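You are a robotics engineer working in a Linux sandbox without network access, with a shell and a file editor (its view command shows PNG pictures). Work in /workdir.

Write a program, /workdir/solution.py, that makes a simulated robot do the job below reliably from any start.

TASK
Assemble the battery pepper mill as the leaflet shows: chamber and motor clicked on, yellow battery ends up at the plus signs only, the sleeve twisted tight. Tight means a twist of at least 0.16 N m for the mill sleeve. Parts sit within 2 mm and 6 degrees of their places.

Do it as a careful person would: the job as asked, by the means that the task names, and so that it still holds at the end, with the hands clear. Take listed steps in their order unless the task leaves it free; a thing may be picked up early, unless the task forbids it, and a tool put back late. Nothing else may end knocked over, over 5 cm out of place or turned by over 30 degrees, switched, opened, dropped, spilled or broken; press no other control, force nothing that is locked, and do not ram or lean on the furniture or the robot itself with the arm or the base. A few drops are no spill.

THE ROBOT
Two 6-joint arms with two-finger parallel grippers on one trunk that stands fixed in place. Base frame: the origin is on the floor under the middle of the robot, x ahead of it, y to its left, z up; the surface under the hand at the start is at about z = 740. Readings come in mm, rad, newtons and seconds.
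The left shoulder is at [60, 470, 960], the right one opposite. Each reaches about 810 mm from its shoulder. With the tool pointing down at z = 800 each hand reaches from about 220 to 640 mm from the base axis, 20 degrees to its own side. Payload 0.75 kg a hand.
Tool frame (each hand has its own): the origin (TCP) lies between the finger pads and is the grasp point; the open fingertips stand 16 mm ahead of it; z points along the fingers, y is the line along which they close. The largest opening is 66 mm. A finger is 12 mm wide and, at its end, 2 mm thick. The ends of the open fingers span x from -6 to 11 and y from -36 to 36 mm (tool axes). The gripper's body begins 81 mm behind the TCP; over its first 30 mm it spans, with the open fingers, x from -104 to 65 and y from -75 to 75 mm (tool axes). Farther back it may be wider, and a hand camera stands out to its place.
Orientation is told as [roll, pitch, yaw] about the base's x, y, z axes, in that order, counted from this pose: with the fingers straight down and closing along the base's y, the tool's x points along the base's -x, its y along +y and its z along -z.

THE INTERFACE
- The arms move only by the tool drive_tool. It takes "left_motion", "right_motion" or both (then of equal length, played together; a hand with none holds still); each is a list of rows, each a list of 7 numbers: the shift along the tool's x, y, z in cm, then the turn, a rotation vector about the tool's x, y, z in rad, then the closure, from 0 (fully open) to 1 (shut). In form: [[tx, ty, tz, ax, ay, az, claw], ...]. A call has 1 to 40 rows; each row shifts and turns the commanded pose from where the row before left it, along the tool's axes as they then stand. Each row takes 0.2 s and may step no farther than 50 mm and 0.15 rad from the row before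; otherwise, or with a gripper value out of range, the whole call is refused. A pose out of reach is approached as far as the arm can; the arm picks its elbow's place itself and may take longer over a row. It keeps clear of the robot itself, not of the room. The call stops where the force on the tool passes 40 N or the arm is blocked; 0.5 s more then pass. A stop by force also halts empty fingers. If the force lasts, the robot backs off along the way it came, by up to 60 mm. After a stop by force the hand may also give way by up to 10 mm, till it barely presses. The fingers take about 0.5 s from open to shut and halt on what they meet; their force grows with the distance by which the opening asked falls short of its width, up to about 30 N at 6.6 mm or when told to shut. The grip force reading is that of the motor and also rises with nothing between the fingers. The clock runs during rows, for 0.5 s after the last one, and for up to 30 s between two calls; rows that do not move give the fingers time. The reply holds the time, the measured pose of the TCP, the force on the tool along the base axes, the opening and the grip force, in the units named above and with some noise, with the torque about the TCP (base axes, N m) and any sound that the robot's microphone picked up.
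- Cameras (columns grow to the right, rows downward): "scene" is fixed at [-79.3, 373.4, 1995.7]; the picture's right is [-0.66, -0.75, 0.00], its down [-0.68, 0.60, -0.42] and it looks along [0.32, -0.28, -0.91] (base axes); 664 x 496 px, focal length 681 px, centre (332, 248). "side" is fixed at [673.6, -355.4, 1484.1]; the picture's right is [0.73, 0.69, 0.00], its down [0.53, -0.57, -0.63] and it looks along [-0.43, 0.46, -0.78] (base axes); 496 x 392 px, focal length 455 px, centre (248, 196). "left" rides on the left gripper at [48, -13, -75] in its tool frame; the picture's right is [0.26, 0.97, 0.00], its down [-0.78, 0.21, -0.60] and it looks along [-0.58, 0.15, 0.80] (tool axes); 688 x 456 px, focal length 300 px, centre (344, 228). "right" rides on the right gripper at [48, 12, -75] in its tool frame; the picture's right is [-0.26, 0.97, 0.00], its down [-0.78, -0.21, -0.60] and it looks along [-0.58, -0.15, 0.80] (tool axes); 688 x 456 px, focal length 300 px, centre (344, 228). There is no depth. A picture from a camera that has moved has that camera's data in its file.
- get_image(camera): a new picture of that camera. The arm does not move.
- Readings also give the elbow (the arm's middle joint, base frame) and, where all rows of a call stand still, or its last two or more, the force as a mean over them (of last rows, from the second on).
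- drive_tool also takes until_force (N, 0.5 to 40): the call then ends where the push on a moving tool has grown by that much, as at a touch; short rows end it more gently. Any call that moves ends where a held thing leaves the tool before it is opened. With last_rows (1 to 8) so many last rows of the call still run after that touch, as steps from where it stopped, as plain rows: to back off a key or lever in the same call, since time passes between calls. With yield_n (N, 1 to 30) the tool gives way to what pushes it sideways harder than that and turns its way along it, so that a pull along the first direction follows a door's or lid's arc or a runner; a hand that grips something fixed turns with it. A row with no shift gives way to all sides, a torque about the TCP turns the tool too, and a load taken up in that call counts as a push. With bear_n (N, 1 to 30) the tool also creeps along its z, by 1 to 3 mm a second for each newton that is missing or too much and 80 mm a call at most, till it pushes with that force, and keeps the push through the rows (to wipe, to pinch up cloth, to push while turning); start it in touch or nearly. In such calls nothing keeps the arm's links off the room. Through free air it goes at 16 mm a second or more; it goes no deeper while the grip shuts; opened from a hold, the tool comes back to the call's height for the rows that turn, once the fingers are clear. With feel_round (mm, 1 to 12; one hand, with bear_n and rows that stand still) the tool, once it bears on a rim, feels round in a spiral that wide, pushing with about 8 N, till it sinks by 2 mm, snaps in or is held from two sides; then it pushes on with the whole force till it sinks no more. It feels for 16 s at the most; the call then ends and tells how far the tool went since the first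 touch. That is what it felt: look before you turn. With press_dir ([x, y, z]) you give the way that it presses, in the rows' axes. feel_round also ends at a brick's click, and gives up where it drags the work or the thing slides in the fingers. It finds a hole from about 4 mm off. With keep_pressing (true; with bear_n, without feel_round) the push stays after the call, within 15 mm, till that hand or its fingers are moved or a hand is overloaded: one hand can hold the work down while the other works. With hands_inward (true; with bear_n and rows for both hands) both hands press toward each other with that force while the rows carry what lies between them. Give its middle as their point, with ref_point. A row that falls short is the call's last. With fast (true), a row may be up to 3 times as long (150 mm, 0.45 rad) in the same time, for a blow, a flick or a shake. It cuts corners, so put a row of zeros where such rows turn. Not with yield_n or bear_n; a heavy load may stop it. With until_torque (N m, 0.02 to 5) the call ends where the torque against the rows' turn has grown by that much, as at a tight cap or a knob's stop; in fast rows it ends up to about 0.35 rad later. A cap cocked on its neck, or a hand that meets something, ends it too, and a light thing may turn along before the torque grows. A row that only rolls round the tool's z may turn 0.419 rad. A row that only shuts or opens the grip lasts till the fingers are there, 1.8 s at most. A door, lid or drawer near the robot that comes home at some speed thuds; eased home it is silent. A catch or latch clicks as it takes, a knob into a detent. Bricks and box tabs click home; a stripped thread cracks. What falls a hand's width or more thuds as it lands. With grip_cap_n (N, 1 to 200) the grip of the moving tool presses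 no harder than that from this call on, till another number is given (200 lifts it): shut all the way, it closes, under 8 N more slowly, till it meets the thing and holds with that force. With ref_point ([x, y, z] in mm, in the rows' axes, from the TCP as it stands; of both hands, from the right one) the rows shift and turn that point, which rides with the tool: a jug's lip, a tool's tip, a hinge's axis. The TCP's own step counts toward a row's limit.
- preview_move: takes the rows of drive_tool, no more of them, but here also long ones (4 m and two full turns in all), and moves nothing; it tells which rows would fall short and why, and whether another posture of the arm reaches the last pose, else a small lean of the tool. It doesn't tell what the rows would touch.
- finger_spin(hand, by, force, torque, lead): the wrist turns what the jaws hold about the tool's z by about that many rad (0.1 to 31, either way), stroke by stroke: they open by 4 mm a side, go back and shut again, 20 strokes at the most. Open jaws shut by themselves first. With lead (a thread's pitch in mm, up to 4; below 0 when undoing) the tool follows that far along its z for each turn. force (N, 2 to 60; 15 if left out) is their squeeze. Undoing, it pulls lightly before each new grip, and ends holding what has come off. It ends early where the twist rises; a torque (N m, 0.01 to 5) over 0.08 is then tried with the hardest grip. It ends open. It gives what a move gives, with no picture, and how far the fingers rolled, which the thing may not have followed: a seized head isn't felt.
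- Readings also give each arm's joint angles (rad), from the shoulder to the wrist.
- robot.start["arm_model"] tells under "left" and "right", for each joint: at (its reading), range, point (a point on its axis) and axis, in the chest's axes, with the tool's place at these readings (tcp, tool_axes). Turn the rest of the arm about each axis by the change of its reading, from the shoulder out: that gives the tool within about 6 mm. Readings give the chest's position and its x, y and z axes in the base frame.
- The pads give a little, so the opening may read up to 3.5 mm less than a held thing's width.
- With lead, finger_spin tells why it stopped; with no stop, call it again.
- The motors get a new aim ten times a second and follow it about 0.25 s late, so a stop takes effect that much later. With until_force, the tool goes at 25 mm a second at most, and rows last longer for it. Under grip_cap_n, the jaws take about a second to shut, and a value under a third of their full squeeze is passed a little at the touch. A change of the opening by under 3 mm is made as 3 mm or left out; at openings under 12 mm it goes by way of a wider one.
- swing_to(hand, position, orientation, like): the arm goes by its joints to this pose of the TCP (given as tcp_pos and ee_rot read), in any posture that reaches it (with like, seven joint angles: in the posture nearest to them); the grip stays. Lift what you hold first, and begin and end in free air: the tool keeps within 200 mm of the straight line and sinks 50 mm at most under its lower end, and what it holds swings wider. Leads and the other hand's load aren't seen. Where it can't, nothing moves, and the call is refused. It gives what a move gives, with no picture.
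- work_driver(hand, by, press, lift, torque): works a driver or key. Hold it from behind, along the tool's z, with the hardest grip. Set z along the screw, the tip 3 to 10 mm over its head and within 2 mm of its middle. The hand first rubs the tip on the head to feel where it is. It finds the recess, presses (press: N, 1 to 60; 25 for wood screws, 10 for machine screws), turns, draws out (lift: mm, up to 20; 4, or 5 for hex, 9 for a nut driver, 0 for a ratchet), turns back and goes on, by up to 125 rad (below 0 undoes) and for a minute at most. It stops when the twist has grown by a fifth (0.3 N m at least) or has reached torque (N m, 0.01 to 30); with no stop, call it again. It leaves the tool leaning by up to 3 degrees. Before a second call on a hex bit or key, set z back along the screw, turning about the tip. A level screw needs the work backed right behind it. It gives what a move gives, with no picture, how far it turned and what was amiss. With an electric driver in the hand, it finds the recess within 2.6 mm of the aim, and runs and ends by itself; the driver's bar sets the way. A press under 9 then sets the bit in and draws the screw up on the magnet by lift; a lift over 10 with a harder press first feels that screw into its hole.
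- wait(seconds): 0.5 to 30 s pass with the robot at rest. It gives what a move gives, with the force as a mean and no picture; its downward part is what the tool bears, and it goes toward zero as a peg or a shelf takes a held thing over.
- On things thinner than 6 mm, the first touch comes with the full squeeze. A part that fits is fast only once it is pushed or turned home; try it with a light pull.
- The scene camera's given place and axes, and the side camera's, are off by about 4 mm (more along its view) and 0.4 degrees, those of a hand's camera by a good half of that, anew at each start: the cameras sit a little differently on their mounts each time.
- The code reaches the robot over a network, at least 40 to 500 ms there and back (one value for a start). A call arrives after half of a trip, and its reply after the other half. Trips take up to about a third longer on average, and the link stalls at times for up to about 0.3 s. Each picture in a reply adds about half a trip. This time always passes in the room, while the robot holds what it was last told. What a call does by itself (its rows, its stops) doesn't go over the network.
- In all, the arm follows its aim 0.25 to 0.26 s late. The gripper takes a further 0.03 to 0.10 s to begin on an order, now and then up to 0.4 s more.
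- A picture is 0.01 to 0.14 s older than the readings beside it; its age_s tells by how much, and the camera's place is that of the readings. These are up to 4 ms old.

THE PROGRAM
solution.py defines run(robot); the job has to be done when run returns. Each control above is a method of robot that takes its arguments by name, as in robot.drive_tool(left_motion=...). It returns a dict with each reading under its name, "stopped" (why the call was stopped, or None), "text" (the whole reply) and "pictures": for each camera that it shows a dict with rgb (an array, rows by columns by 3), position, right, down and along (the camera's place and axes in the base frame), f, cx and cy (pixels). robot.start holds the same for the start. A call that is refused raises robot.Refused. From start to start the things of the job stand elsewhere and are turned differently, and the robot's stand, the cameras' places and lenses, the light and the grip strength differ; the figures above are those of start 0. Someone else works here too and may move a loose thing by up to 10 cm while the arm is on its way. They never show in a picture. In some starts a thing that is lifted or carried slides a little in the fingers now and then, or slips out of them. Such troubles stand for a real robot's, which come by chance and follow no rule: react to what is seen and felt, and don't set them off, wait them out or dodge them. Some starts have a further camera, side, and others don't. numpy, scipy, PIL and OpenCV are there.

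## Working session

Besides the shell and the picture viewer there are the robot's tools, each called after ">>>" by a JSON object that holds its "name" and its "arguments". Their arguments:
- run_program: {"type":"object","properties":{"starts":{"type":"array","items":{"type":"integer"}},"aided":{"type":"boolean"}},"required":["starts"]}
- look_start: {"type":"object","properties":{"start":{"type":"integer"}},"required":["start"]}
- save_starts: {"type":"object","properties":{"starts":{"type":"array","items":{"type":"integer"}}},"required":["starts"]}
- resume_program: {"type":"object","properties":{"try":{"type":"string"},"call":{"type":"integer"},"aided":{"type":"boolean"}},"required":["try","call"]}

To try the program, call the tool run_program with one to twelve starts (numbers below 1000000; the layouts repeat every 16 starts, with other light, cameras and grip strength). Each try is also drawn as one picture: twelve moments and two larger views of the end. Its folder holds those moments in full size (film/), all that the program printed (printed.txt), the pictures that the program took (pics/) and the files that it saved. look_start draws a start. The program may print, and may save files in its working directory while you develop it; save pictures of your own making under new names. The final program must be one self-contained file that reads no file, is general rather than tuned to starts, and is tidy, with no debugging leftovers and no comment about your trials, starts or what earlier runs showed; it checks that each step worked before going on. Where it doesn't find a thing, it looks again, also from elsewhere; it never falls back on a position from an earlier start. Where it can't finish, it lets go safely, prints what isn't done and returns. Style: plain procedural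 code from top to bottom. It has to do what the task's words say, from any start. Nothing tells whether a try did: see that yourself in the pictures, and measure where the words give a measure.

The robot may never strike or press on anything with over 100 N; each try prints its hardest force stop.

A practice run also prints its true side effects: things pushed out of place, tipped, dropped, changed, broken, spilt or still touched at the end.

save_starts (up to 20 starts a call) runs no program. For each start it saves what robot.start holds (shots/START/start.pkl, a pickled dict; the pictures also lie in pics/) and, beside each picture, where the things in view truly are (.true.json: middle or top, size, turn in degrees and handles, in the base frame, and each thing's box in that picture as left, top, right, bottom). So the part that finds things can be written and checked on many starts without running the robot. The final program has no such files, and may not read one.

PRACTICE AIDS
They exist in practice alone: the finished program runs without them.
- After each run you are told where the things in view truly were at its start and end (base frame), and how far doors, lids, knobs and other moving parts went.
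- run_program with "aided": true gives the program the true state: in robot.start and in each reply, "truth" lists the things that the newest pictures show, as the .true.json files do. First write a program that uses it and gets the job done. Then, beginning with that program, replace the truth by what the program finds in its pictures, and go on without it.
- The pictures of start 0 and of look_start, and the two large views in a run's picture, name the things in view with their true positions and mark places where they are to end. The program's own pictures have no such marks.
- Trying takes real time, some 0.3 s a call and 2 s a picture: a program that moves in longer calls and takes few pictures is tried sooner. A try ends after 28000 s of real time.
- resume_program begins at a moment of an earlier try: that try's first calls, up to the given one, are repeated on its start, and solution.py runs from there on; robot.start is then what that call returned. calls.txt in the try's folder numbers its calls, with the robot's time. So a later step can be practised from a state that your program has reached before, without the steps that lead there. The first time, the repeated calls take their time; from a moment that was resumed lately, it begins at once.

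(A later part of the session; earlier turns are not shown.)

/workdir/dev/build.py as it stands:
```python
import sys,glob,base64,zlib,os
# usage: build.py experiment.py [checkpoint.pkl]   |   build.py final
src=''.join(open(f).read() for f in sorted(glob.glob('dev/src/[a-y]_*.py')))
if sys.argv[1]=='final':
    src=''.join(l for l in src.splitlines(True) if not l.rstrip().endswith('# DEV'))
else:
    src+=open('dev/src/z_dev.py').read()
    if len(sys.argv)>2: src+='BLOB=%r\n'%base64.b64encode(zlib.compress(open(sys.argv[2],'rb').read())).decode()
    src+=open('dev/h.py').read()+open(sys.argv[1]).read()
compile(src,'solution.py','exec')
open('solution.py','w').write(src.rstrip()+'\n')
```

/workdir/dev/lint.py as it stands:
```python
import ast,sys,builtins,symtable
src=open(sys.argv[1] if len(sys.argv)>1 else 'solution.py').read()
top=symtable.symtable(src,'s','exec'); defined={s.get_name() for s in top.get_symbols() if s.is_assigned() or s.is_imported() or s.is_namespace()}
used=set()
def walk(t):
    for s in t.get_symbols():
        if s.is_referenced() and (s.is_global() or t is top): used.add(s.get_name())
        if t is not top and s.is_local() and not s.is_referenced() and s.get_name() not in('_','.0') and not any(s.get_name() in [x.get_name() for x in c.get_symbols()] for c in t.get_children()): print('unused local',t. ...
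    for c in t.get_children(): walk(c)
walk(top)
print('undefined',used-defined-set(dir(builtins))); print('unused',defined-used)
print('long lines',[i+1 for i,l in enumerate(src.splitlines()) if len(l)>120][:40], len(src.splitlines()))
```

View /workdir/runs/049_start267/film.png

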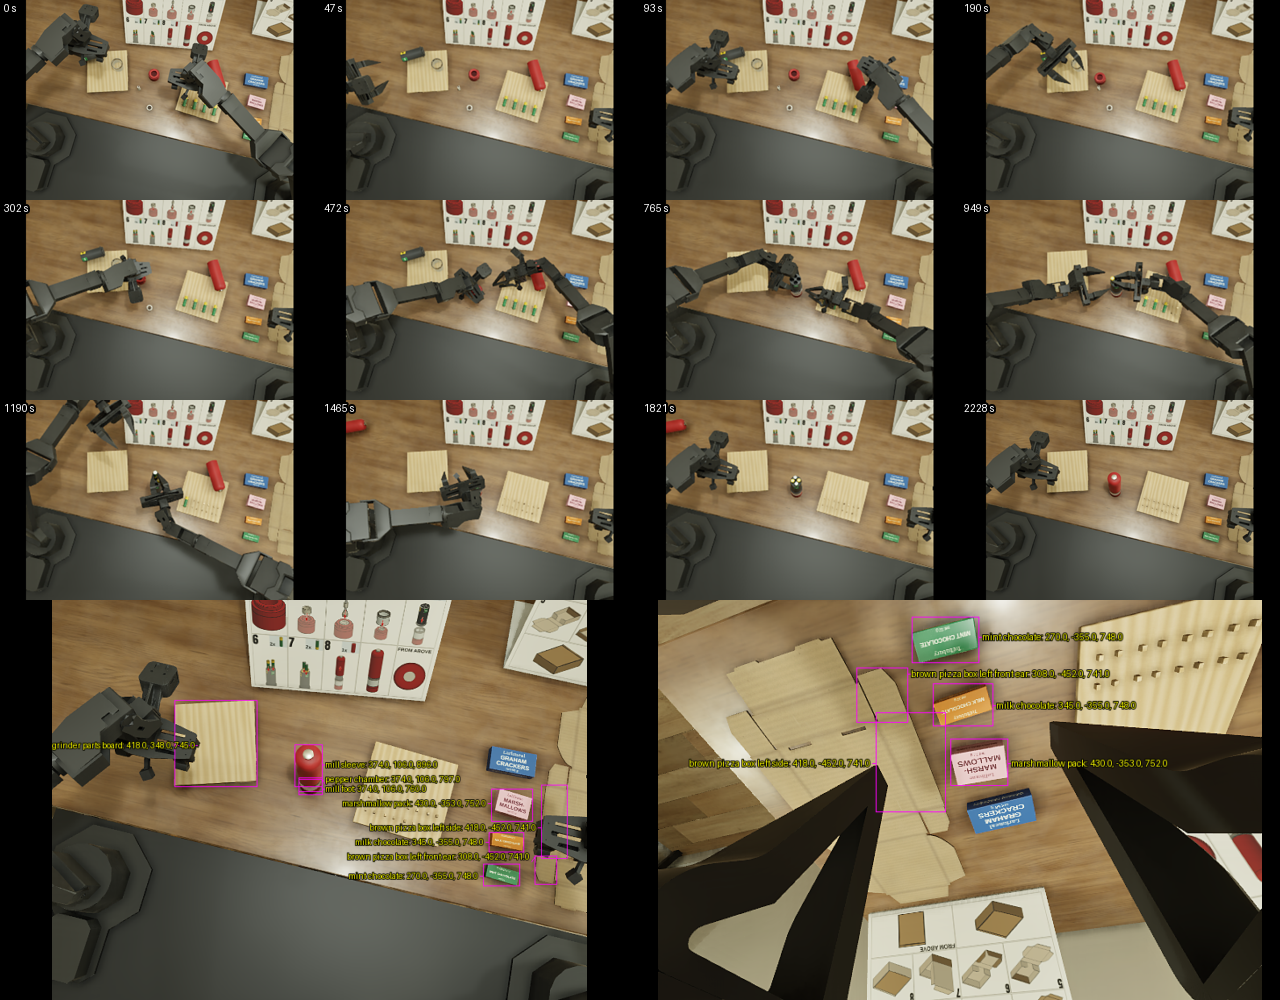

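```bash
cd /workdir && python3 dev/build.py final && python3 dev/lint.py | tail -3; grep -n -E 'DEV|TRACE|LOUD|traceback|pickle|truth' solution.py | head; cp solution.py dev/final_v2.py; diff dev/final_v1.py solution.py; rm -rf runs/03[5-9]_start*/pics runs/041_start*/pics
```

```text
undefined set()
unused {'run', 'ledge', 'back', 'top'}
long lines [] 2620
596a597,598
> FLANK_SURVEY = [(420, 480, 970, 60, 60, 0), (340, 480, 970, 120, 75, 90), (260, 580, 970, 90, 75, 90),
>                 (400, 570, 980, 0, 90, 0), (490, 580, 1020, 60, 45, -135), (420, 540, 1020, 60, 30, -135)]
1035,1037c1037,1039
< def find_edge(views):
<     """The table's near edge: the line across at which most pictures show a step in tone."""
<     grid, jumps = grid_points((160, -250), (370, 450), 4.0, [TABLE])[:, ::4, 0], []
---
> def sharpest_line(views, lines, across):
>     """Of some lines of points on the table, the one across which most pictures show a step in tone."""
>     jumps = [np.zeros((len(lines), 20))]
1039c1041
<         (near, depth), (far, _) = (project(view, grid + [x, 0, 0]) for x in (-4, 4))
---
>         (near, depth), (far, _) = (project(view, lines + way * np.array(across)) for way in (-1, 1))
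1043,1044c1045,1057
<     strength = np.nanpercentile(np.concatenate(jumps + [np.zeros((len(grid), 20))], axis=1), 30, axis=1)
<     WORLD.edge = grid[strength.argmax(), 0, 0]
---
>     strength = np.nanpercentile(np.concatenate(jumps, axis=1), 30, axis=1)
>     return lines[strength.argmax(), 0]
> 
> 
> def find_edge(views):
>     """The table's near edge."""
>     WORLD.edge = sharpest_line(views, grid_points((160, -250), (370, 450), 4.0, [TABLE])[:, ::4, 0], (4, 0, 0))[0]
> 
> 
> def table_end(views, hand):
>     """How far the table goes on to a hand's side."""
>     lines = grid_points((290, 620), (620, 1100), 4.0, [TABLE])[::2, :, 0].swapaxes(0, 1) * [1, SIDE[hand], 1]
>     return abs(sharpest_line([view for view in views if view.camera == hand], lines, (0, 4, 0))[1])
1047c1060
< def find_clutter(views):
---
> def find_clutter(views, low, high):
1049c1062
<     grid, tones = grid_points((WORLD.edge + 16, AREA_LOW[1]), AREA_HIGH, 3.0, [TABLE + 15])[:, :, 0], []
---
>     grid, tones = grid_points((WORLD.edge + 16, low[1]), high, 3.0, [TABLE + 15])[:, :, 0], []
1221a1235,1236
> # There may be walls: an arm goes farther to the side than this only where the table has been seen to go on.
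> SIDE_ROOM = 760.0
1249a1265
>     gap = np.minimum(gap, WORLD.side_room[hand] - SIDE[hand] * points[..., 1])
2389c2405
< def survey():
---
> def survey(poses):
2393d2408
<     WORLD.surveys += 1
2398c2413
<         for pose in rng.normal(SURVEY, scatter):
---
>         for pose in rng.normal(poses, scatter):
2454,2455c2469,2474
<     """Looks over the table, checks that the known parts are in their places, and finds the others."""
<     views = survey()
---
>     """Looks over the table, checks that the known parts are in their places, and finds the others.
> 
>     After repeated trouble it also looks far to the sides, as a part may have rolled a long way.
>     """
>     views, area = survey(SURVEY), (AREA_LOW, AREA_HIGH)
>     WORLD.surveys += 1
2465,2466c2484,2488
<     find_parts(views)
<     find_clutter(views)
---
>     if WORLD.troubles > 1:
>         flanks = survey(FLANK_SURVEY)
>         views, area = views + flanks, whole_table(flanks)
>     find_parts(views, *area)
>     find_clutter(views, *area)
2472,2473c2494,2502
< def find_parts(views):
<     fine, coarse = (colour_volume(views, AREA_LOW, AREA_HIGH, voxel) for voxel in (3.5, 7))
---
> def whole_table(flanks):
>     """The corners of the table's area from end to end, from pictures of its flanks."""
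>     ends = {hand: table_end(flanks, hand) for hand in HANDS}
>     WORLD.side_room = {hand: max(end, SIDE_ROOM) for hand, end in ends.items()}
>     return (AREA_LOW[0], 10 - ends['right']), (AREA_HIGH[0] + 60, ends['left'] - 10)
> 
> 
> def find_parts(views, low, high):
>     fine, coarse = (colour_volume(views, low, high, voxel) for voxel in (3.5, 7))
2575c2604
<     WORLD.edge, WORLD.rng = AREA_LOW[0], np.random.default_rng(0)
---
>     WORLD.edge, WORLD.side_room, WORLD.rng = AREA_LOW[0], dict.fromkeys(HANDS, SIDE_ROOM), np.random.default_rng(0)
```

>>> {"name": "run_program", "arguments": {"starts": [271,272,273,274,275,276,279,282,283,284], "aided": false}}

```text
start 271: the program ran to its end; ended at 1483 s after 1053 calls; force stops 0; side effects: none; picture: runs/050_start271/film.png
truly, at the start (base frame, mm): mill foot middle [491.0, 138.0, 760.0], turned -91.0 degrees; burr ring middle [350.0, 362.0, 753.0], turned -105.0 degrees; burr shaft middle [323.0, 93.0, 769.0], turned -147.0 degrees; battery middle [428.0, 47.0, 757.0], turned -94.0 degrees; battery middle [425.0, 2.0, 757.0], turned -94.0 degrees; battery middle [422.0, -44.0, 757.0], turned -94.0 degrees; battery middle [419.0, -90.0, 757.0], turned -94.0 degrees; pepper chamber middle [540.0, 271.0, 772.0], turned 24.0 degrees; motor unit middle [332.0, 237.0, 764.0], turned -115.0 degrees; mill sleeve middle [523.0, -27.0, 823.0], turned -94.0 degrees; battery parts board middle [474.0, -24.0, 749.0], turned -94.0 degrees; grinder parts board middle [461.0, 348.0, 745.0], turned -107.0 degrees; mint chocolate middle [320.0, -305.0, 748.0], turned -93.0 degrees; milk chocolate middle [395.0, -305.0, 748.0], turned -87.0 degrees; leaflet middle [737.0, 158.0, 873.0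], turned -88.0 degrees; cracker pack middle [580.0, -287.0, 751.0], turned -88.0 degrees
truly, at the end (base frame, mm): mill foot middle [288.0, 149.0, 760.0], turned 156.0 degrees; burr ring middle [288.0, 149.0, 773.0], turned -45.0 degrees; burr shaft middle [287.0, 149.0, 794.0], turned -169.0 degrees; battery middle [290.0, 161.0, 906.0], turned -85.0 degrees; battery middle [286.0, 137.0, 906.0], turned -92.0 degrees; battery middle [275.0, 150.0, 906.0], turned -22.0 degrees; battery middle [299.0, 147.0, 906.0], turned -36.0 degrees; pepper chamber middle [288.0, 149.0, 797.0], turned -20.0 degrees; motor unit middle [288.0, 149.0, 865.0], turned -54.0 degrees; mill sleeve middle [288.0, 149.0, 896.0], turned 128.0 degrees; mint chocolate middle [320.0, -305.0, 748.0], turned -93.0 degrees; brown pizza box left front ear middle [359.0, -402.0, 741.0], turned to -0.0 degrees (shut 90.0, open 0.0); milk chocolate middle [395.0, -305.0, 748.0], turned -87.0 degrees; grinder parts board middle [461.0, 348.0, 745.0], turned -107.0 degrees; brown pizza box inner wall middle [306.0, -505.0, 741.0], turned to 0.0 degrees (shut 90.0, open 0.0); brown pizza box wall top middle [333.0, -505.0, 741.0], turned to -0.0 degrees (shut 90.0, open 0.0)
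truly, parts that move: brown pizza box left front ear turns from 90 (shut) to 0 (open) degrees: -0 at the start, -0 to -0 on the way, -0 at the end; brown pizza box inner wall turns from 90 (shut) to 0 (open) degrees: 0 at the start, 0 to 0 on the way, 0 at the end; brown pizza box wall top turns from 90 (shut) to 0 (open) degrees: -0 at the start, -0 to -0 on the way, -0 at the end; brown pizza box front wall turns from 90 (shut) to 0 (open) degrees: -0 at the start, -0 to -0 on the way, -0 at the end; brown pizza box left side turns from 90 (shut) to 0 (open) degrees: 0 at the start, 0 to 0 on the way, 0 at the end
654 s: the motor was not home: 3.0 mm and 0 degrees off
The mill is assembled and twisted tight.

start 272: the program ran to its end; ended at 1469 s after 978 calls; force stops 0; side effects: none; picture: runs/050_start272/film.png
truly, at the start (base frame, mm): mill foot middle [371.0, 133.0, 760.0], turned -82.0 degrees; burr ring middle [425.0, 332.0, 758.0], turned 138.0 degrees; burr shaft middle [440.0, 98.0, 769.0], turned -61.0 degrees; battery middle [305.0, -5.0, 757.0], turned -95.0 degrees; battery middle [301.0, -51.0, 757.0], turned -95.0 degrees; battery middle [296.0, -97.0, 757.0], turned -95.0 degrees; battery middle [292.0, -143.0, 757.0], turned -95.0 degrees; pepper chamber middle [394.0, 264.0, 772.0], turned -75.0 degrees; motor unit middle [269.0, 162.0, 764.0], turned 60.0 degrees; mill sleeve middle [430.0, -88.0, 776.0], turned -155.0 degrees; battery parts board middle [348.0, -78.0, 749.0], turned -95.0 degrees; marshmallow pack middle [380.0, -352.0, 752.0], turned -94.0 degrees; milk chocolate middle [295.0, -355.0, 748.0], turned -87.0 degrees; cracker pack middle [480.0, -337.0, 751.0], turned -88.0 degrees;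 grinder parts board middle [343.0, 349.0, 745.0], turned -109.0 degrees; mint chocolate middle [220.0, -355.0, 748.0], turned -93.0 degrees
truly, at the end (base frame, mm): mill foot middle [367.0, 99.0, 760.0], turned -104.0 degrees; burr shaft middle [368.0, 99.0, 794.0], turned -92.0 degrees; battery middle [376.0, 89.0, 906.0], turned -16.0 degrees; battery middle [358.0, 91.0, 906.0], turned 132.0 degrees; battery middle [359.0, 108.0, 906.0], turned -66.0 degrees; battery middle [376.0, 107.0, 906.0], turned 81.0 degrees; pepper chamber middle [367.0, 99.0, 797.0], turned -107.0 degrees; motor unit middle [367.0, 99.0, 865.0], turned 85.0 degrees; mill sleeve middle [367.0, 99.0, 896.0], turned 113.0 degrees; milk chocolate middle [295.0, -355.0, 748.0], turned -87.0 degrees; marshmallow pack middle [380.0, -352.0, 752.0], turned -94.0 degrees; grinder parts board middle [343.0, 349.0, 745.0], turned -109.0 degrees; mint chocolate middle [220.0, -355.0, 748.0], turned -93.0 degrees; brown pizza box left front ear middle [259.0, -452.0, 741.0], turned to -0.0 degrees (shut 90.0, open 0.0); brown pizza box left side middle [368.0, -452.0, 741.0], turned to 0.0 degrees (shut 90.0, open 0.0); cracker pack middle [480.0, -337.0, 751.0], turned -88.0 degrees
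truly, parts that move: brown pizza box left front ear turns from 90 (shut) to 0 (open) degrees: -0 at the start, -0 to -0 on the way, -0 at the end; brown pizza box left side turns from 90 (shut) to 0 (open) degrees: 0 at the start, 0 to 0 on the way, 0 at the end; brown pizza box left back ear turns from 90 (shut) to 0 (open) degrees: 0 at the start, 0 to 0 on the way, 0 at the end
The mill is assembled and twisted tight.

start 273: the program ran to its end; ended at 1459 s after 1028 calls; force stops 0; side effects: none; picture: runs/050_start273/film.png
truly, at the start (base frame, mm): mill foot middle [472.0, 135.0, 760.0], turned -114.0 degrees; burr ring middle [582.0, 99.0, 748.0], turned 125.0 degrees; burr shaft middle [590.0, 236.0, 769.0], turned 79.0 degrees; battery middle [406.0, 25.0, 757.0], turned -95.0 degrees; battery middle [402.0, -21.0, 757.0], turned -95.0 degrees; battery middle [398.0, -67.0, 757.0], turned -95.0 degrees; battery middle [393.0, -112.0, 757.0], turned -95.0 degrees; pepper chamber middle [525.0, 427.0, 772.0], turned 1.0 degrees; motor unit middle [507.0, 246.0, 764.0], turned -103.0 degrees; mill sleeve middle [491.0, -4.0, 776.0], turned -35.0 degrees; battery parts board middle [450.0, -48.0, 749.0], turned -95.0 degrees; grinder parts board middle [475.0, 385.0, 745.0], turned -94.0 degrees; mint chocolate middle [320.0, -305.0, 748.0], turned -93.0 degrees; milk chocolate middle [395.0, -305.0, 748.0], turned -87.0 degrees; marshmallow pack middle [480.0, -302.0, 752.0], turned -94.0 degrees
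truly, at the end (base frame, mm): mill foot middle [306.0, 116.0, 760.0], turned 155.0 degrees; burr ring middle [306.0, 117.0, 773.0], turned -25.0 degrees; burr shaft middle [306.0, 117.0, 794.0], turned -98.0 degrees; battery middle [318.0, 115.0, 906.0], turned -91.0 degrees; battery middle [293.0, 117.0, 906.0], turned 160.0 degrees; battery middle [305.0, 104.0, 906.0], turned -5.0 degrees; battery middle [307.0, 128.0, 906.0], turned -13.0 degrees; pepper chamber middle [306.0, 116.0, 797.0], turned -70.0 degrees; motor unit middle [306.0, 116.0, 865.0], turned 41.0 degrees; mill sleeve middle [306.0, 116.0, 896.0], turned 111.0 degrees; mint chocolate middle [320.0, -305.0, 748.0], turned -93.0 degrees; milk chocolate middle [395.0, -305.0, 748.0], turned -87.0 degrees; brown pizza box left front ear middle [359.0, -402.0, 741.0], turned to -0.0 degrees (shut 90.0, open 0.0); brown pizza box inner wall middle [306.0, -505.0, 741.0], turned to 0.0 degrees (shut 90.0, open 0.0); brown pizza box wall top middle [333.0, -505.0, 741.0], turned to -0.0 degrees (shut 90.0, open 0.0); marshmallow pack middle [480.0, -302.0, 752.0], turned -94.0 degrees
truly, parts that move: brown pizza box left front ear turns from 90 (shut) to 0 (open) degrees: -0 at the start, -0 to -0 on the way, -0 at the end; brown pizza box inner wall turns from 90 (shut) to 0 (open) degrees: 0 at the start, 0 to 0 on the way, 0 at the end; brown pizza box wall top turns from 90 (shut) to 0 (open) degrees: -0 at the start, -0 to -0 on the way, -0 at the end; brown pizza box front wall turns from 90 (shut) to 0 (open) degrees: -0 at the start, -0 to -0 on the way, -0 at the end; brown pizza box left side turns from 90 (shut) to 0 (open) degrees: 0 at the start, 0 to 0 on the way, 0 at the end
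The mill is assembled and twisted tight.

start 274: the program ran to its end; ended at 1878 s after 1086 calls; force stops 0; side effects: none; picture: runs/050_start274/film.png
truly, at the start (base frame, mm): mill foot middle [396.0, 43.0, 760.0], turned -82.0 degrees; burr ring middle [448.0, 393.0, 748.0], turned -153.0 degrees; burr shaft middle [358.0, 170.0, 779.0], turned -133.0 degrees; battery middle [358.0, -65.0, 757.0], turned -97.0 degrees; battery middle [353.0, -110.0, 757.0], turned -97.0 degrees; battery middle [347.0, -156.0, 757.0], turned -97.0 degrees; battery middle [341.0, -201.0, 757.0], turned -97.0 degrees; pepper chamber middle [462.0, 206.0, 772.0], turned -66.0 degrees; motor unit middle [349.0, 230.0, 774.0], turned 132.0 degrees; mill sleeve middle [469.0, -198.0, 776.0], turned 78.0 degrees; battery parts board middle [399.0, -139.0, 749.0], turned -97.0 degrees; grinder parts board middle [390.0, 254.0, 745.0], turned -88.0 degrees; mint chocolate middle [270.0, -405.0, 748.0], turned -93.0 degrees; milk chocolate middle [345.0, -405.0, 748.0], turned -87.0 degrees
truly, at the end (base frame, mm): mill foot middle [302.0, 47.0, 760.0], turned -69.0 degrees; burr ring middle [302.0, 47.0, 773.0], turned 144.0 degrees; burr shaft middle [302.0, 47.0, 794.0], turned -178.0 degrees; battery middle [292.0, 40.0, 906.0], turned 130.0 degrees; battery middle [312.0, 55.0, 906.0], turned 161.0 degrees; battery middle [295.0, 57.0, 906.0], turned -48.0 degrees; battery middle [309.0, 38.0, 906.0], turned -17.0 degrees; pepper chamber middle [302.0, 47.0, 797.0], turned -113.0 degrees; motor unit middle [302.0, 47.0, 865.0], turned -98.0 degrees; mill sleeve middle [302.0, 47.0, 896.0], turned 64.0 degrees; mint chocolate middle [270.0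, -405.0, 748.0], turned -93.0 degrees; milk chocolate middle [345.0, -405.0, 748.0], turned -87.0 degrees; grinder parts board middle [390.0, 254.0, 745.0], turned -88.0 degrees; marshmallow pack middle [430.0, -402.0, 752.0], turned -94.0 degrees; brown pizza box left front ear middle [309.0, -502.0, 741.0], turned to -0.0 degrees (shut 90.0, open 0.0); brown pizza box left side middle [418.0, -502.0, 741.0], turned to 0.0 degrees (shut 90.0, open 0.0)
truly, parts that move: brown pizza box left front ear turns from 90 (shut) to 0 (open) degrees: -0 at the start, -0 to -0 on the way, -0 at the end; brown pizza box left side turns from 90 (shut) to 0 (open) degrees: 0 at the start, 0 to 0 on the way, 0 at the end; brown pizza box left back ear turns from 90 (shut) to 0 (open) degrees: 0 at the start, 0 to 0 on the way, 0 at the end; brown pizza box front wall turns from 90 (shut) to 0 (open) degrees: -0 at the start, -0 to -0 on the way, -0 at the end; brown pizza box wall top turns from 90 (shut) to 0 (open) degrees: -0 at the start, -0 to -0 on the way, -0 at the end
641 s: the motor is not where it was taken to be
The mill is assembled and twisted tight.

start 275: the program ran to its end; ended at 1975 s after 1295 calls; force stops 0; side effects: none; picture: runs/050_start275/film.png
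truly, at the start (base frame, mm): mill foot middle [474.0, 198.0, 760.0], turned -92.0 degrees; burr ring middle [584.0, 92.0, 748.0], turned 116.0 degrees; burr shaft middle [315.0, 268.0, 769.0], turned -178.0 degrees; battery middle [405.0, 13.0, 757.0], turned -90.0 degrees; battery middle [405.0, -33.0, 757.0], turned -90.0 degrees; battery middle [405.0, -79.0, 757.0], turned -90.0 degrees; battery middle [405.0, -125.0, 757.0], turned -90.0 degrees; pepper chamber middle [514.0, 304.0, 772.0], turned 67.0 degrees; motor unit middle [602.0, 432.0, 764.0], turned -92.0 degrees; mill sleeve middle [567.0, -41.0, 773.0], turned -83.0 degrees; battery parts board middle [455.0, -55.0, 749.0], turned -90.0 degrees; grinder parts board middle [476.0, 398.0, 745.0], turned -93.0 degrees; mint chocolate middle [320.0, -305.0, 748.0], turned -93.0 degrees; milk chocolate middle [395.0, -305.0, 748.0], turned -87.0 degrees; marshmallow pack middle [480.0, -303.0, 752.0], turned -94.0 degrees; leaflet middle [715.0, 160.0, 873.0], turned -90.0 degrees
truly, at the end (base frame, mm): mill foot middle [314.0, 107.0, 760.0], turned -137.0 degrees; burr ring middle [314.0, 107.0, 773.0], turned -17.0 degrees; burr shaft middle [314.0, 107.0, 794.0], turned 139.0 degrees; battery middle [307.0, 116.0, 906.0], turned -57.0 degrees; battery middle [322.0, 97.0, 906.0], turned 43.0 degrees; battery middle [305.0, 99.0, 906.0], turned -33.0 degrees; battery middle [325.0, 114.0, 906.0], turned -44.0 degrees; pepper chamber middle [314.0, 107.0, 797.0], turned 9.0 degrees; motor unit middle [314.0, 107.0, 865.0], turned -6.0 degrees; mill sleeve middle [314.0, 107.0, 896.0], turned 177.0 degrees; mint chocolate middle [320.0, -305.0, 748.0], turned -93.0 degrees; brown pizza box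 left front ear middle [358.0, -402.0, 741.0], turned to -0.0 degrees (shut 90.0, open 0.0); milk chocolate middle [395.0, -305.0, 748.0], turned -87.0 degrees; brown pizza box inner wall middle [306.0, -505.0, 741.0], turned to 0.0 degrees (shut 90.0, open 0.0); brown pizza box wall top middle [333.0, -505.0, 741.0], turned to -0.0 degrees (shut 90.0, open 0.0); brown pizza box front wall middle [360.0, -505.0, 741.0], turned to -0.0 degrees (shut 90.0, open 0.0)
truly, parts that move: brown pizza box left front ear turns from 90 (shut) to 0 (open) degrees: -0 at the start, -0 to -0 on the way, -0 at the end; brown pizza box inner wall turns from 90 (shut) to 0 (open) degrees: 0 at the start, 0 to 0 on the way, 0 at the end; brown pizza box wall top turns from 90 (shut) to 0 (open) degrees: -0 at the start, -0 to -0 on the way, -0 at the end; brown pizza box left side turns from 90 (shut) to 0 (open) degrees: 0 at the start, 0 to 0 on the way, 0 at the end; brown pizza box front wall turns from 90 (shut) to 0 (open) degrees: -0 at the start, -0 to -0 on the way, -0 at the end; brown pizza box left back ear turns from 90 (shut) to 0 (open) degrees: 0 at the start, 0 to 0 on the way, 0 at the end
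1731 s: the motor has come loose
1853 s: the motor has come loose
The mill is assembled and twisted tight.

start 276: the program ran to its end; ended at 1840 s after 1229 calls; force stops 0; side effects: none; picture: runs/050_start276/film.png
truly, at the start (base frame, mm): mill foot middle [507.0, 113.0, 760.0], turned -80.0 degrees; burr ring middle [548.0, 344.0, 758.0], turned 60.0 degrees; burr shaft middle [604.0, 186.0, 769.0], turned -69.0 degrees; battery middle [455.0, -37.0, 757.0], turned -90.0 degrees; battery middle [455.0, -83.0, 757.0], turned -90.0 degrees; battery middle [455.0, -129.0, 757.0], turned -90.0 degrees; battery middle [455.0, -175.0, 757.0], turned -90.0 degrees; pepper chamber middle [493.0, 397.0, 772.0], turned -56.0 degrees; motor unit middle [358.0, 396.0, 770.0], turned 158.0 degrees; mill sleeve middle [597.0, -70.0, 776.0], turned -152.0 degrees; grinder parts board middle [490.0, 333.0, 745.0], turned -103.0 degrees; battery parts board middle [505.0, -105.0, 749.0], turned -90.0 degrees; mint chocolate middle [370.0, -355.0, 748.0], turned -93.0 degrees; milk chocolate middle [445.0, -355.0, 748.0], turned -87.0 degrees
truly, at the end (base frame, mm): mill foot middle [346.0, 64.0, 760.0], turned 165.0 degrees; burr ring middle [346.0, 64.0, 773.0], turned 11.0 degrees; burr shaft middle [345.0, 65.0, 794.0], turned -43.0 degrees; battery middle [334.0, 68.0, 906.0], turned 158.0 degrees; battery middle [357.0, 60.0, 906.0], turned 158.0 degrees; battery middle [342.0, 52.0, 906.0], turned 8.0 degrees; battery middle [350.0, 76.0, 906.0], turned -80.0 degrees; pepper chamber middle [346.0, 64.0, 797.0], turned -138.0 degrees; motor unit middle [346.0, 64.0, 865.0], turned 24.0 degrees; mill sleeve middle [346.0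, 64.0, 896.0], turned 98.0 degrees; mint chocolate middle [370.0, -355.0, 748.0], turned -93.0 degrees; milk chocolate middle [445.0, -355.0, 748.0], turned -87.0 degrees; brown pizza box left front ear middle [408.0, -452.0, 741.0], turned to -0.0 degrees (shut 90.0, open 0.0); grinder parts board middle [490.0, 333.0, 745.0], turned -103.0 degrees; marshmallow pack middle [530.0, -353.0, 752.0], turned -94.0 degrees; brown pizza box inner wall middle [356.0, -555.0, 741.0], turned to 0.0 degrees (shut 90.0, open 0.0)
truly, parts that move: brown pizza box left front ear turns from 90 (shut) to 0 (open) degrees: -0 at the start, -0 to -0 on the way, -0 at the end; brown pizza box inner wall turns from 90 (shut) to 0 (open) degrees: 0 at the start, 0 to 0 on the way, 0 at the end; brown pizza box wall top turns from 90 (shut) to 0 (open) degrees: -0 at the start, -0 to -0 on the way, -0 at the end; brown pizza box left side turns from 90 (shut) to 0 (open) degrees: 0 at the start, 0 to 0 on the way, 0 at the end; brown pizza box front wall turns from 90 (shut) to 0 (open) degrees: -0 at the start, -0 to -0 on the way, -0 at the end; brown pizza box left back ear turns from 90 (shut) to 0 (open) degrees: 0 at the start, 0 to 0 on the way, 0 at the end; brown pizza box right front ear turns from 90 (shut) to 0 (open) degrees: -0 at the start, -0 to -0 on the way, -0 at the end; brown pizza box right side turns from 90 (shut) to 0 (open) degrees: 0 at the start, 0 to 0 on the way, 0 at the end
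854 s: the battery is not held as it should be
868 s: the battery is not held as it should be
874 s: the battery is not held as it should be
889 s: the right hand was stopped: stopped in row 1 (right hand): the held thing left the tool; the commanded pose is now the measured one
The mill is assembled and twisted tight.

start 279: the program ran to its end; ended at 1901 s after 1263 calls; force stops 0; side effects: none; picture: runs/050_start279/film.png
truly, at the start (base frame, mm): mill foot middle [427.0, -9.0, 760.0], turned -122.0 degrees; burr ring middle [302.0, 98.0, 753.0], turned -60.0 degrees; burr shaft middle [488.0, -36.0, 769.0], turned -67.0 degrees; battery middle [356.0, -174.0, 757.0], turned -96.0 degrees; battery middle [351.0, -219.0, 757.0], turned -96.0 degrees; battery middle [346.0, -265.0, 757.0], turned -96.0 degrees; battery middle [341.0, -311.0, 757.0], turned -96.0 degrees; pepper chamber middle [524.0, 139.0, 769.0], turned -21.0 degrees; motor unit middle [344.0, 286.0, 764.0], turned 118.0 degrees; mill sleeve middle [497.0, -253.0, 775.0], turned 149.0 degrees; grinder parts board middle [400.0, 174.0, 745.0], turned -76.0 degrees; battery parts board middle [398.0, -247.0, 749.0], turned -96.0 degrees; leaflet middle [685.0, -68.0, 873.0], turned -90.0 degrees
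truly, at the end (base frame, mm): mill foot middle [294.0, 16.0, 760.0], turned -89.0 degrees; burr ring middle [295.0, 15.0, 773.0], turned -64.0 degrees; burr shaft middle [294.0, 15.0, 794.0], turned -17.0 degrees; battery middle [283.0, 18.0, 906.0], turned 136.0 degrees; battery middle [306.0, 13.0, 906.0], turned 121.0 degrees; battery middle [298.0, 28.0, 906.0], turned -14.0 degrees; battery middle [291.0, 4.0, 906.0], turned -14.0 degrees; pepper chamber middle [294.0, 16.0, 797.0], turned 161.0 degrees; motor unit middle [294.0, 16.0, 865.0], turned -149.0 degrees; mill sleeve middle [294.0, 16.0, 896.0], turned 72.0 degrees; battery parts board middle [397.0, -249.0, 749.0], turned -96.0 degrees; mint chocolate middle [270.0, -505.0, 748.0], turned -93.0 degrees; milk chocolate middle [345.0, -505.0, 748.0], turned -87.0 degrees; grinder parts board middle [400.0, 173.0, 745.0], turned -76.0 degrees; marshmallow pack middle [430.0, -503.0, 752.0], turned -94.0 degrees; brown pizza box left front ear middle [308.0, -602.0, 741.0], turned to -0.0 degrees (shut 90.0, open 0.0)
truly, parts that move: brown pizza box left front ear turns from 90 (shut) to 0 (open) degrees: -0 at the start, -0 to -0 on the way, -0 at the end; brown pizza box left side turns from 90 (shut) to 0 (open) degrees: 0 at the start, 0 to 0 on the way, 0 at the end; brown pizza box left back ear turns from 90 (shut) to 0 (open) degrees: 0 at the start, 0 to 0 on the way, 0 at the end; brown pizza box left lid wing turns from 90 (shut) to 0 (open) degrees: 0 at the start, 0 to 0 on the way, 0 at the end
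232 s: the foot is not where it was taken to be
804 s: the motor is not held as it should be
804 s: the motor has to be taken anew
808 s: the left hand was stopped: stopped in row 1 (left hand): the held thing left the tool; the commanded pose is now the measured one
The mill is assembled and twisted tight.

start 282: the program ran to its end; ended at 2071 s after 1269 calls; force stops 0; side effects: none; picture: runs/050_start282/film.png
truly, at the start (base frame, mm): mill foot middle [380.0, 166.0, 760.0], turned -89.0 degrees; burr ring middle [292.0, 149.0, 748.0], turned 61.0 degrees; burr shaft middle [294.0, 228.0, 769.0], turned -64.0 degrees; battery middle [350.0, 34.0, 757.0], turned -119.0 degrees; battery middle [328.0, -6.0, 757.0], turned -119.0 degrees; battery middle [306.0, -47.0, 757.0], turned -119.0 degrees; battery middle [284.0, -87.0, 757.0], turned -119.0 degrees; pepper chamber middle [317.0, 308.0, 772.0], turned -118.0 degrees; motor unit middle [366.0, 433.0, 772.0], turned -40.0 degrees; mill sleeve middle [395.0, -55.0, 776.0], turned -165.0 degrees; battery parts board middle [361.0, -50.0, 749.0], turned -119.0 degrees; grinder parts board middle [339.0, 364.0, 745.0], turned -92.0 degrees; marshmallow pack middle [380.0, -303.0, 752.0], turned -94.0 degrees; milk chocolate middle [295.0, -305.0, 748.0], turned -87.0 degrees; cracker pack middle [480.0, -287.0, 751.0], turned -88.0 degrees; mint chocolate middle [220.0, -305.0, 748.0], turned -93.0 degrees
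truly, at the end (base frame, mm): mill foot middle [371.0, 151.0, 760.0], turned -111.0 degrees; burr ring middle [371.0, 152.0, 773.0], turned 41.0 degrees; burr shaft middle [371.0, 152.0, 794.0], turned -76.0 degrees; battery middle [359.0, 154.0, 906.0], turned 61.0 degrees; battery middle [382.0, 149.0, 906.0], turned 107.0 degrees; battery middle [374.0, 163.0, 906.0], turned -19.0 degrees; battery middle [368.0, 140.0, 906.0], turned -60.0 degrees; pepper chamber middle [371.0, 151.0, 797.0], turned -141.0 degrees; motor unit middle [371.0, 152.0, 865.0], turned 31.0 degrees; mill sleeve middle [371.0, 152.0, 896.0], turned -28.0 degrees; milk chocolate middle [295.0, -305.0, 748.0], turned -87.0 degrees; grinder parts board middle [339.0, 364.0, 745.0], turned -92.0 degrees; mint chocolate middle [220.0, -305.0, 748.0], turned -93.0 degrees; marshmallow pack middle [380.0, -303.0, 752.0], turned -94.0 degrees; brown pizza box left front ear middle [258.0, -402.0, 741.0], turned to -0.0 degrees (shut 90.0, open 0.0); brown pizza box left side middle [368.0, -402.0, 741.0], turned to 0.0 degrees (shut 90.0, open 0.0)
truly, parts that move: brown pizza box left front ear turns from 90 (shut) to 0 (open) degrees: -0 at the start, -0 to -0 on the way, -0 at the end; brown pizza box left side turns from 90 (shut) to 0 (open) degrees: 0 at the start, 0 to 0 on the way, 0 at the end; brown pizza box front wall turns from 90 (shut) to 0 (open) degrees: -0 at the start, -0 to -0 on the way, -0 at the end; brown pizza box left back ear turns from 90 (shut) to 0 (open) degrees: 0 at the start, 0 to 0 on the way, 0 at the end; brown pizza box left lid wing turns from 90 (shut) to 0 (open) degrees: 0 at the start, 0 to 0 on the way, 0 at the end; brown pizza box wall top turns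 from 90 (shut) to 0 (open) degrees: -0 at the start, -0 to -0 on the way, -0 at the end; brown pizza box back wall turns from 90 (shut) to 0 (open) degrees: -0 at the start, -0 to -0 on the way, -0 at the end; brown pizza box right side turns from 90 (shut) to 0 (open) degrees: 0 at the start, 0 to 0 on the way, 0 at the end
815 s: the battery has slid in the fingers
831 s: the battery has to be taken anew
1489 s: the sleeve has slid in the fingers
1502 s: the sleeve has slid in the fingers
1512 s: the sleeve has slid in the fingers
1519 s: the sleeve has slid in the fingers
1527 s: the sleeve has slid in the fingers
1561 s: the sleeve is not where it was taken to be
The mill is assembled and twisted tight.

start 283: the program ran to its end; ended at 1599 s after 982 calls; force stops 0; side effects: none; picture: runs/050_start283/film.png
truly, at the start (base frame, mm): mill foot middle [447.0, 129.0, 760.0], turned -76.0 degrees; burr ring middle [293.0, 113.0, 748.0], turned -90.0 degrees; burr shaft middle [369.0, 182.0, 769.0], turned 65.0 degrees; battery middle [359.0, -37.0, 757.0], turned -94.0 degrees; battery middle [356.0, -83.0, 757.0], turned -94.0 degrees; battery middle [353.0, -129.0, 757.0], turned -94.0 degrees; battery middle [349.0, -175.0, 757.0], turned -94.0 degrees; pepper chamber middle [449.0, 303.0, 772.0], turned 0.0 degrees; motor unit middle [474.0, 429.0, 774.0], turned -162.0 degrees; mill sleeve middle [501.0, -153.0, 776.0], turned 159.0 degrees; battery parts board middle [404.0, -109.0, 749.0], turned -94.0 degrees; grinder parts board middle [418.0, 349.0, 745.0], turned -73.0 degrees; milk chocolate middle [345.0, -355.0, 748.0], turned -87.0 degrees; marshmallow pack middle [430.0, -353.0, 752.0], turned -94.0 degrees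; mint chocolate middle [270.0, -355.0, 748.0], turned -93.0 degrees; leaflet middle [701.0, 108.0, 873.0], turned -82.0 degrees
truly, at the end (base frame, mm): mill foot middle [374.0, 99.0, 760.0], turned -102.0 degrees; burr ring middle [373.0, 100.0, 773.0], turned -116.0 degrees; battery middle [370.0, 87.0, 906.0], turned -10.0 degrees; battery middle [386.0, 97.0, 906.0], turned 122.0 degrees; battery middle [377.0, 112.0, 906.0], turned -12.0 degrees; battery middle [361.0, 102.0, 906.0], turned 79.0 degrees; pepper chamber middle [374.0, 99.0, 797.0], turned -49.0 degrees; motor unit middle [374.0, 99.0, 865.0], turned 33.0 degrees; mill sleeve middle [374.0, 99.0, 896.0], turned 85.0 degrees; mint chocolate middle [270.0, -355.0, 748.0], turned -93.0 degrees; milk chocolate middle [345.0, -355.0, 748.0], turned -87.0 degrees; grinder parts board middle [418.0, 349.0, 745.0], turned -73.0 degrees; brown pizza box left front ear middle [308.0, -452.0, 741.0], turned to -0.0 degrees (shut 90.0, open 0.0); marshmallow pack middle [430.0, -353.0, 752.0], turned -94.0 degrees; brown pizza box left side middle [418.0, -452.0, 741.0], turned to 0.0 degrees (shut 90.0, open 0.0); brown pizza box wall top middle [283.0, -555.0, 741.0], turned to -0.0 degrees (shut 90.0, open 0.0)
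truly, parts that move: brown pizza box left front ear turns from 90 (shut) to 0 (open) degrees: -0 at the start, -0 to -0 on the way, -0 at the end; brown pizza box left side turns from 90 (shut) to 0 (open) degrees: 0 at the start, 0 to 0 on the way, 0 at the end; brown pizza box front wall turns from 90 (shut) to 0 (open) degrees: -0 at the start, -0 to -0 on the way, -0 at the end; brown pizza box left back ear turns from 90 (shut) to 0 (open) degrees: 0 at the start, 0 to 0 on the way, 0 at the end; brown pizza box wall top turns from 90 (shut) to 0 (open) degrees: -0 at the start, -0 to -0 on the way, -0 at the end; brown pizza box left lid wing turns from 90 (shut) to 0 (open) degrees: 0 at the start, 0 to 0 on the way, 0 at the end
The mill is assembled and twisted tight.

start 284: the program ran to its end; ended at 3159 s after 1993 calls; force stops 0; side effects: mill cell2 is still touched; picture: runs/050_start284/film.png
truly, at the start (base frame, mm): mill foot middle [407.0, 29.0, 760.0], turned -87.0 degrees; burr ring middle [383.0, 400.0, 748.0], turned -139.0 degrees; burr shaft middle [271.0, 333.0, 747.0], turned 76.0 degrees; battery middle [355.0, -87.0, 757.0], turned -90.0 degrees; battery middle [355.0, -133.0, 757.0], turned -90.0 degrees; battery middle [355.0, -179.0, 757.0], turned -90.0 degrees; battery middle [355.0, -225.0, 757.0], turned -90.0 degrees; pepper chamber middle [406.0, 185.0, 772.0], turned 92.0 degrees; motor unit middle [481.0, 8.0, 764.0], turned 151.0 degrees; mill sleeve middle [513.0, -112.0, 776.0], turned 142.0 degrees; grinder parts board middle [405.0, 239.0, 745.0], turned -93.0 degrees; battery parts board middle [405.0, -155.0, 749.0], turned -90.0 degrees; leaflet middle [679.0, 28.0, 873.0], turned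 -87.0 degrees; mint chocolate middle [270.0, -405.0, 748.0], turned -93.0 degrees; milk chocolate middle [345.0, -405.0, 748.0], turned -87.0 degrees
truly, at the end (base frame, mm): mill foot middle [314.0, 58.0, 760.0], turned -37.0 degrees; burr ring middle [313.0, 58.0, 773.0], turned -123.0 degrees; burr shaft middle [313.0, 58.0, 794.0], turned -100.0 degrees; battery middle [354.0, -89.0, 757.0], turned -90.0 degrees; battery middle [355.0, -135.0, 757.0], turned -90.0 degrees; battery middle [98.0, -69.0, 147.0], turned -90.0 degrees; battery middle [319.0, 70.0, 906.0], turned 26.0 degrees; pepper chamber middle [314.0, 58.0, 797.0], turned 82.0 degrees; motor unit middle [314.0, 58.0, 865.0], turned 26.0 degrees; mill sleeve middle [508.0, -108.0, 775.0], turned 136.0 degrees; mint chocolate middle [270.0, -405.0, 748.0], turned -93.0 degrees; milk chocolate middle [345.0, -405.0, 748.0], turned -87.0 degrees; marshmallow pack middle [430.0, -403.0, 752.0], turned -94.0 degrees; grinder parts board middle [405.0, 239.0, 745.0], turned -93.0 degrees; brown pizza box left front ear middle [308.0, -502.0, 741.0], turned to -0.0 degrees (shut 90.0, open 0.0); brown pizza box left side middle [418.0, -502.0, 741.0], turned to 0.0 degrees (shut 90.0, open 0.0)
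truly, parts that move: brown pizza box left front ear turns from 90 (shut) to 0 (open) degrees: -0 at the start, -0 to -0 on the way, -0 at the end; brown pizza box left side turns from 90 (shut) to 0 (open) degrees: 0 at the start, 0 to 0 on the way, 0 at the end; brown pizza box left back ear turns from 90 (shut) to 0 (open) degrees: 0 at the start, 0 to 0 on the way, 0 at the end; brown pizza box front wall turns from 90 (shut) to 0 (open) degrees: -0 at the start, -0 to -0 on the way, -0 at the end; brown pizza box inner wall turns from 90 (shut) to 0 (open) degrees: 0 at the start, 0 to 0 on the way, 0 at the end; brown pizza box wall top turns from 90 (shut) to 0 (open) degrees: -0 at the start, -0 to -0 on the way, -0 at the end; brown pizza box right front ear turns from 90 (shut) to 0 (open) degrees: -0 at the start, -0 to -0 on the way, -0 at the end; brown pizza box right side turns from 90 (shut) to 0 (open) degrees: 0 at the start, 0 to 0 on the way, 0 at the end
252 s: the burr ring is not seen where it lay a moment ago
271 s: the burr ring is not where it was taken to be
1218 s: the right hand was stopped: stopped in row 4 (right hand): the held thing left the tool; the commanded pose is now the measured one
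1336 s: not to be seen: battery
1536 s: not to be seen: battery
1732 s: not to be seen: battery
1923 s: not to be seen: battery
2115 s: not to be seen: battery
2313 s: not to be seen: battery
2522 s: not to be seen: battery
2728 s: not to be seen: battery
2924 s: not to be seen: battery
3128 s: not to be seen: battery
Not done: put on the battery, put on the battery, put on the battery, put on the sleeve, twist the sleeve tight
```

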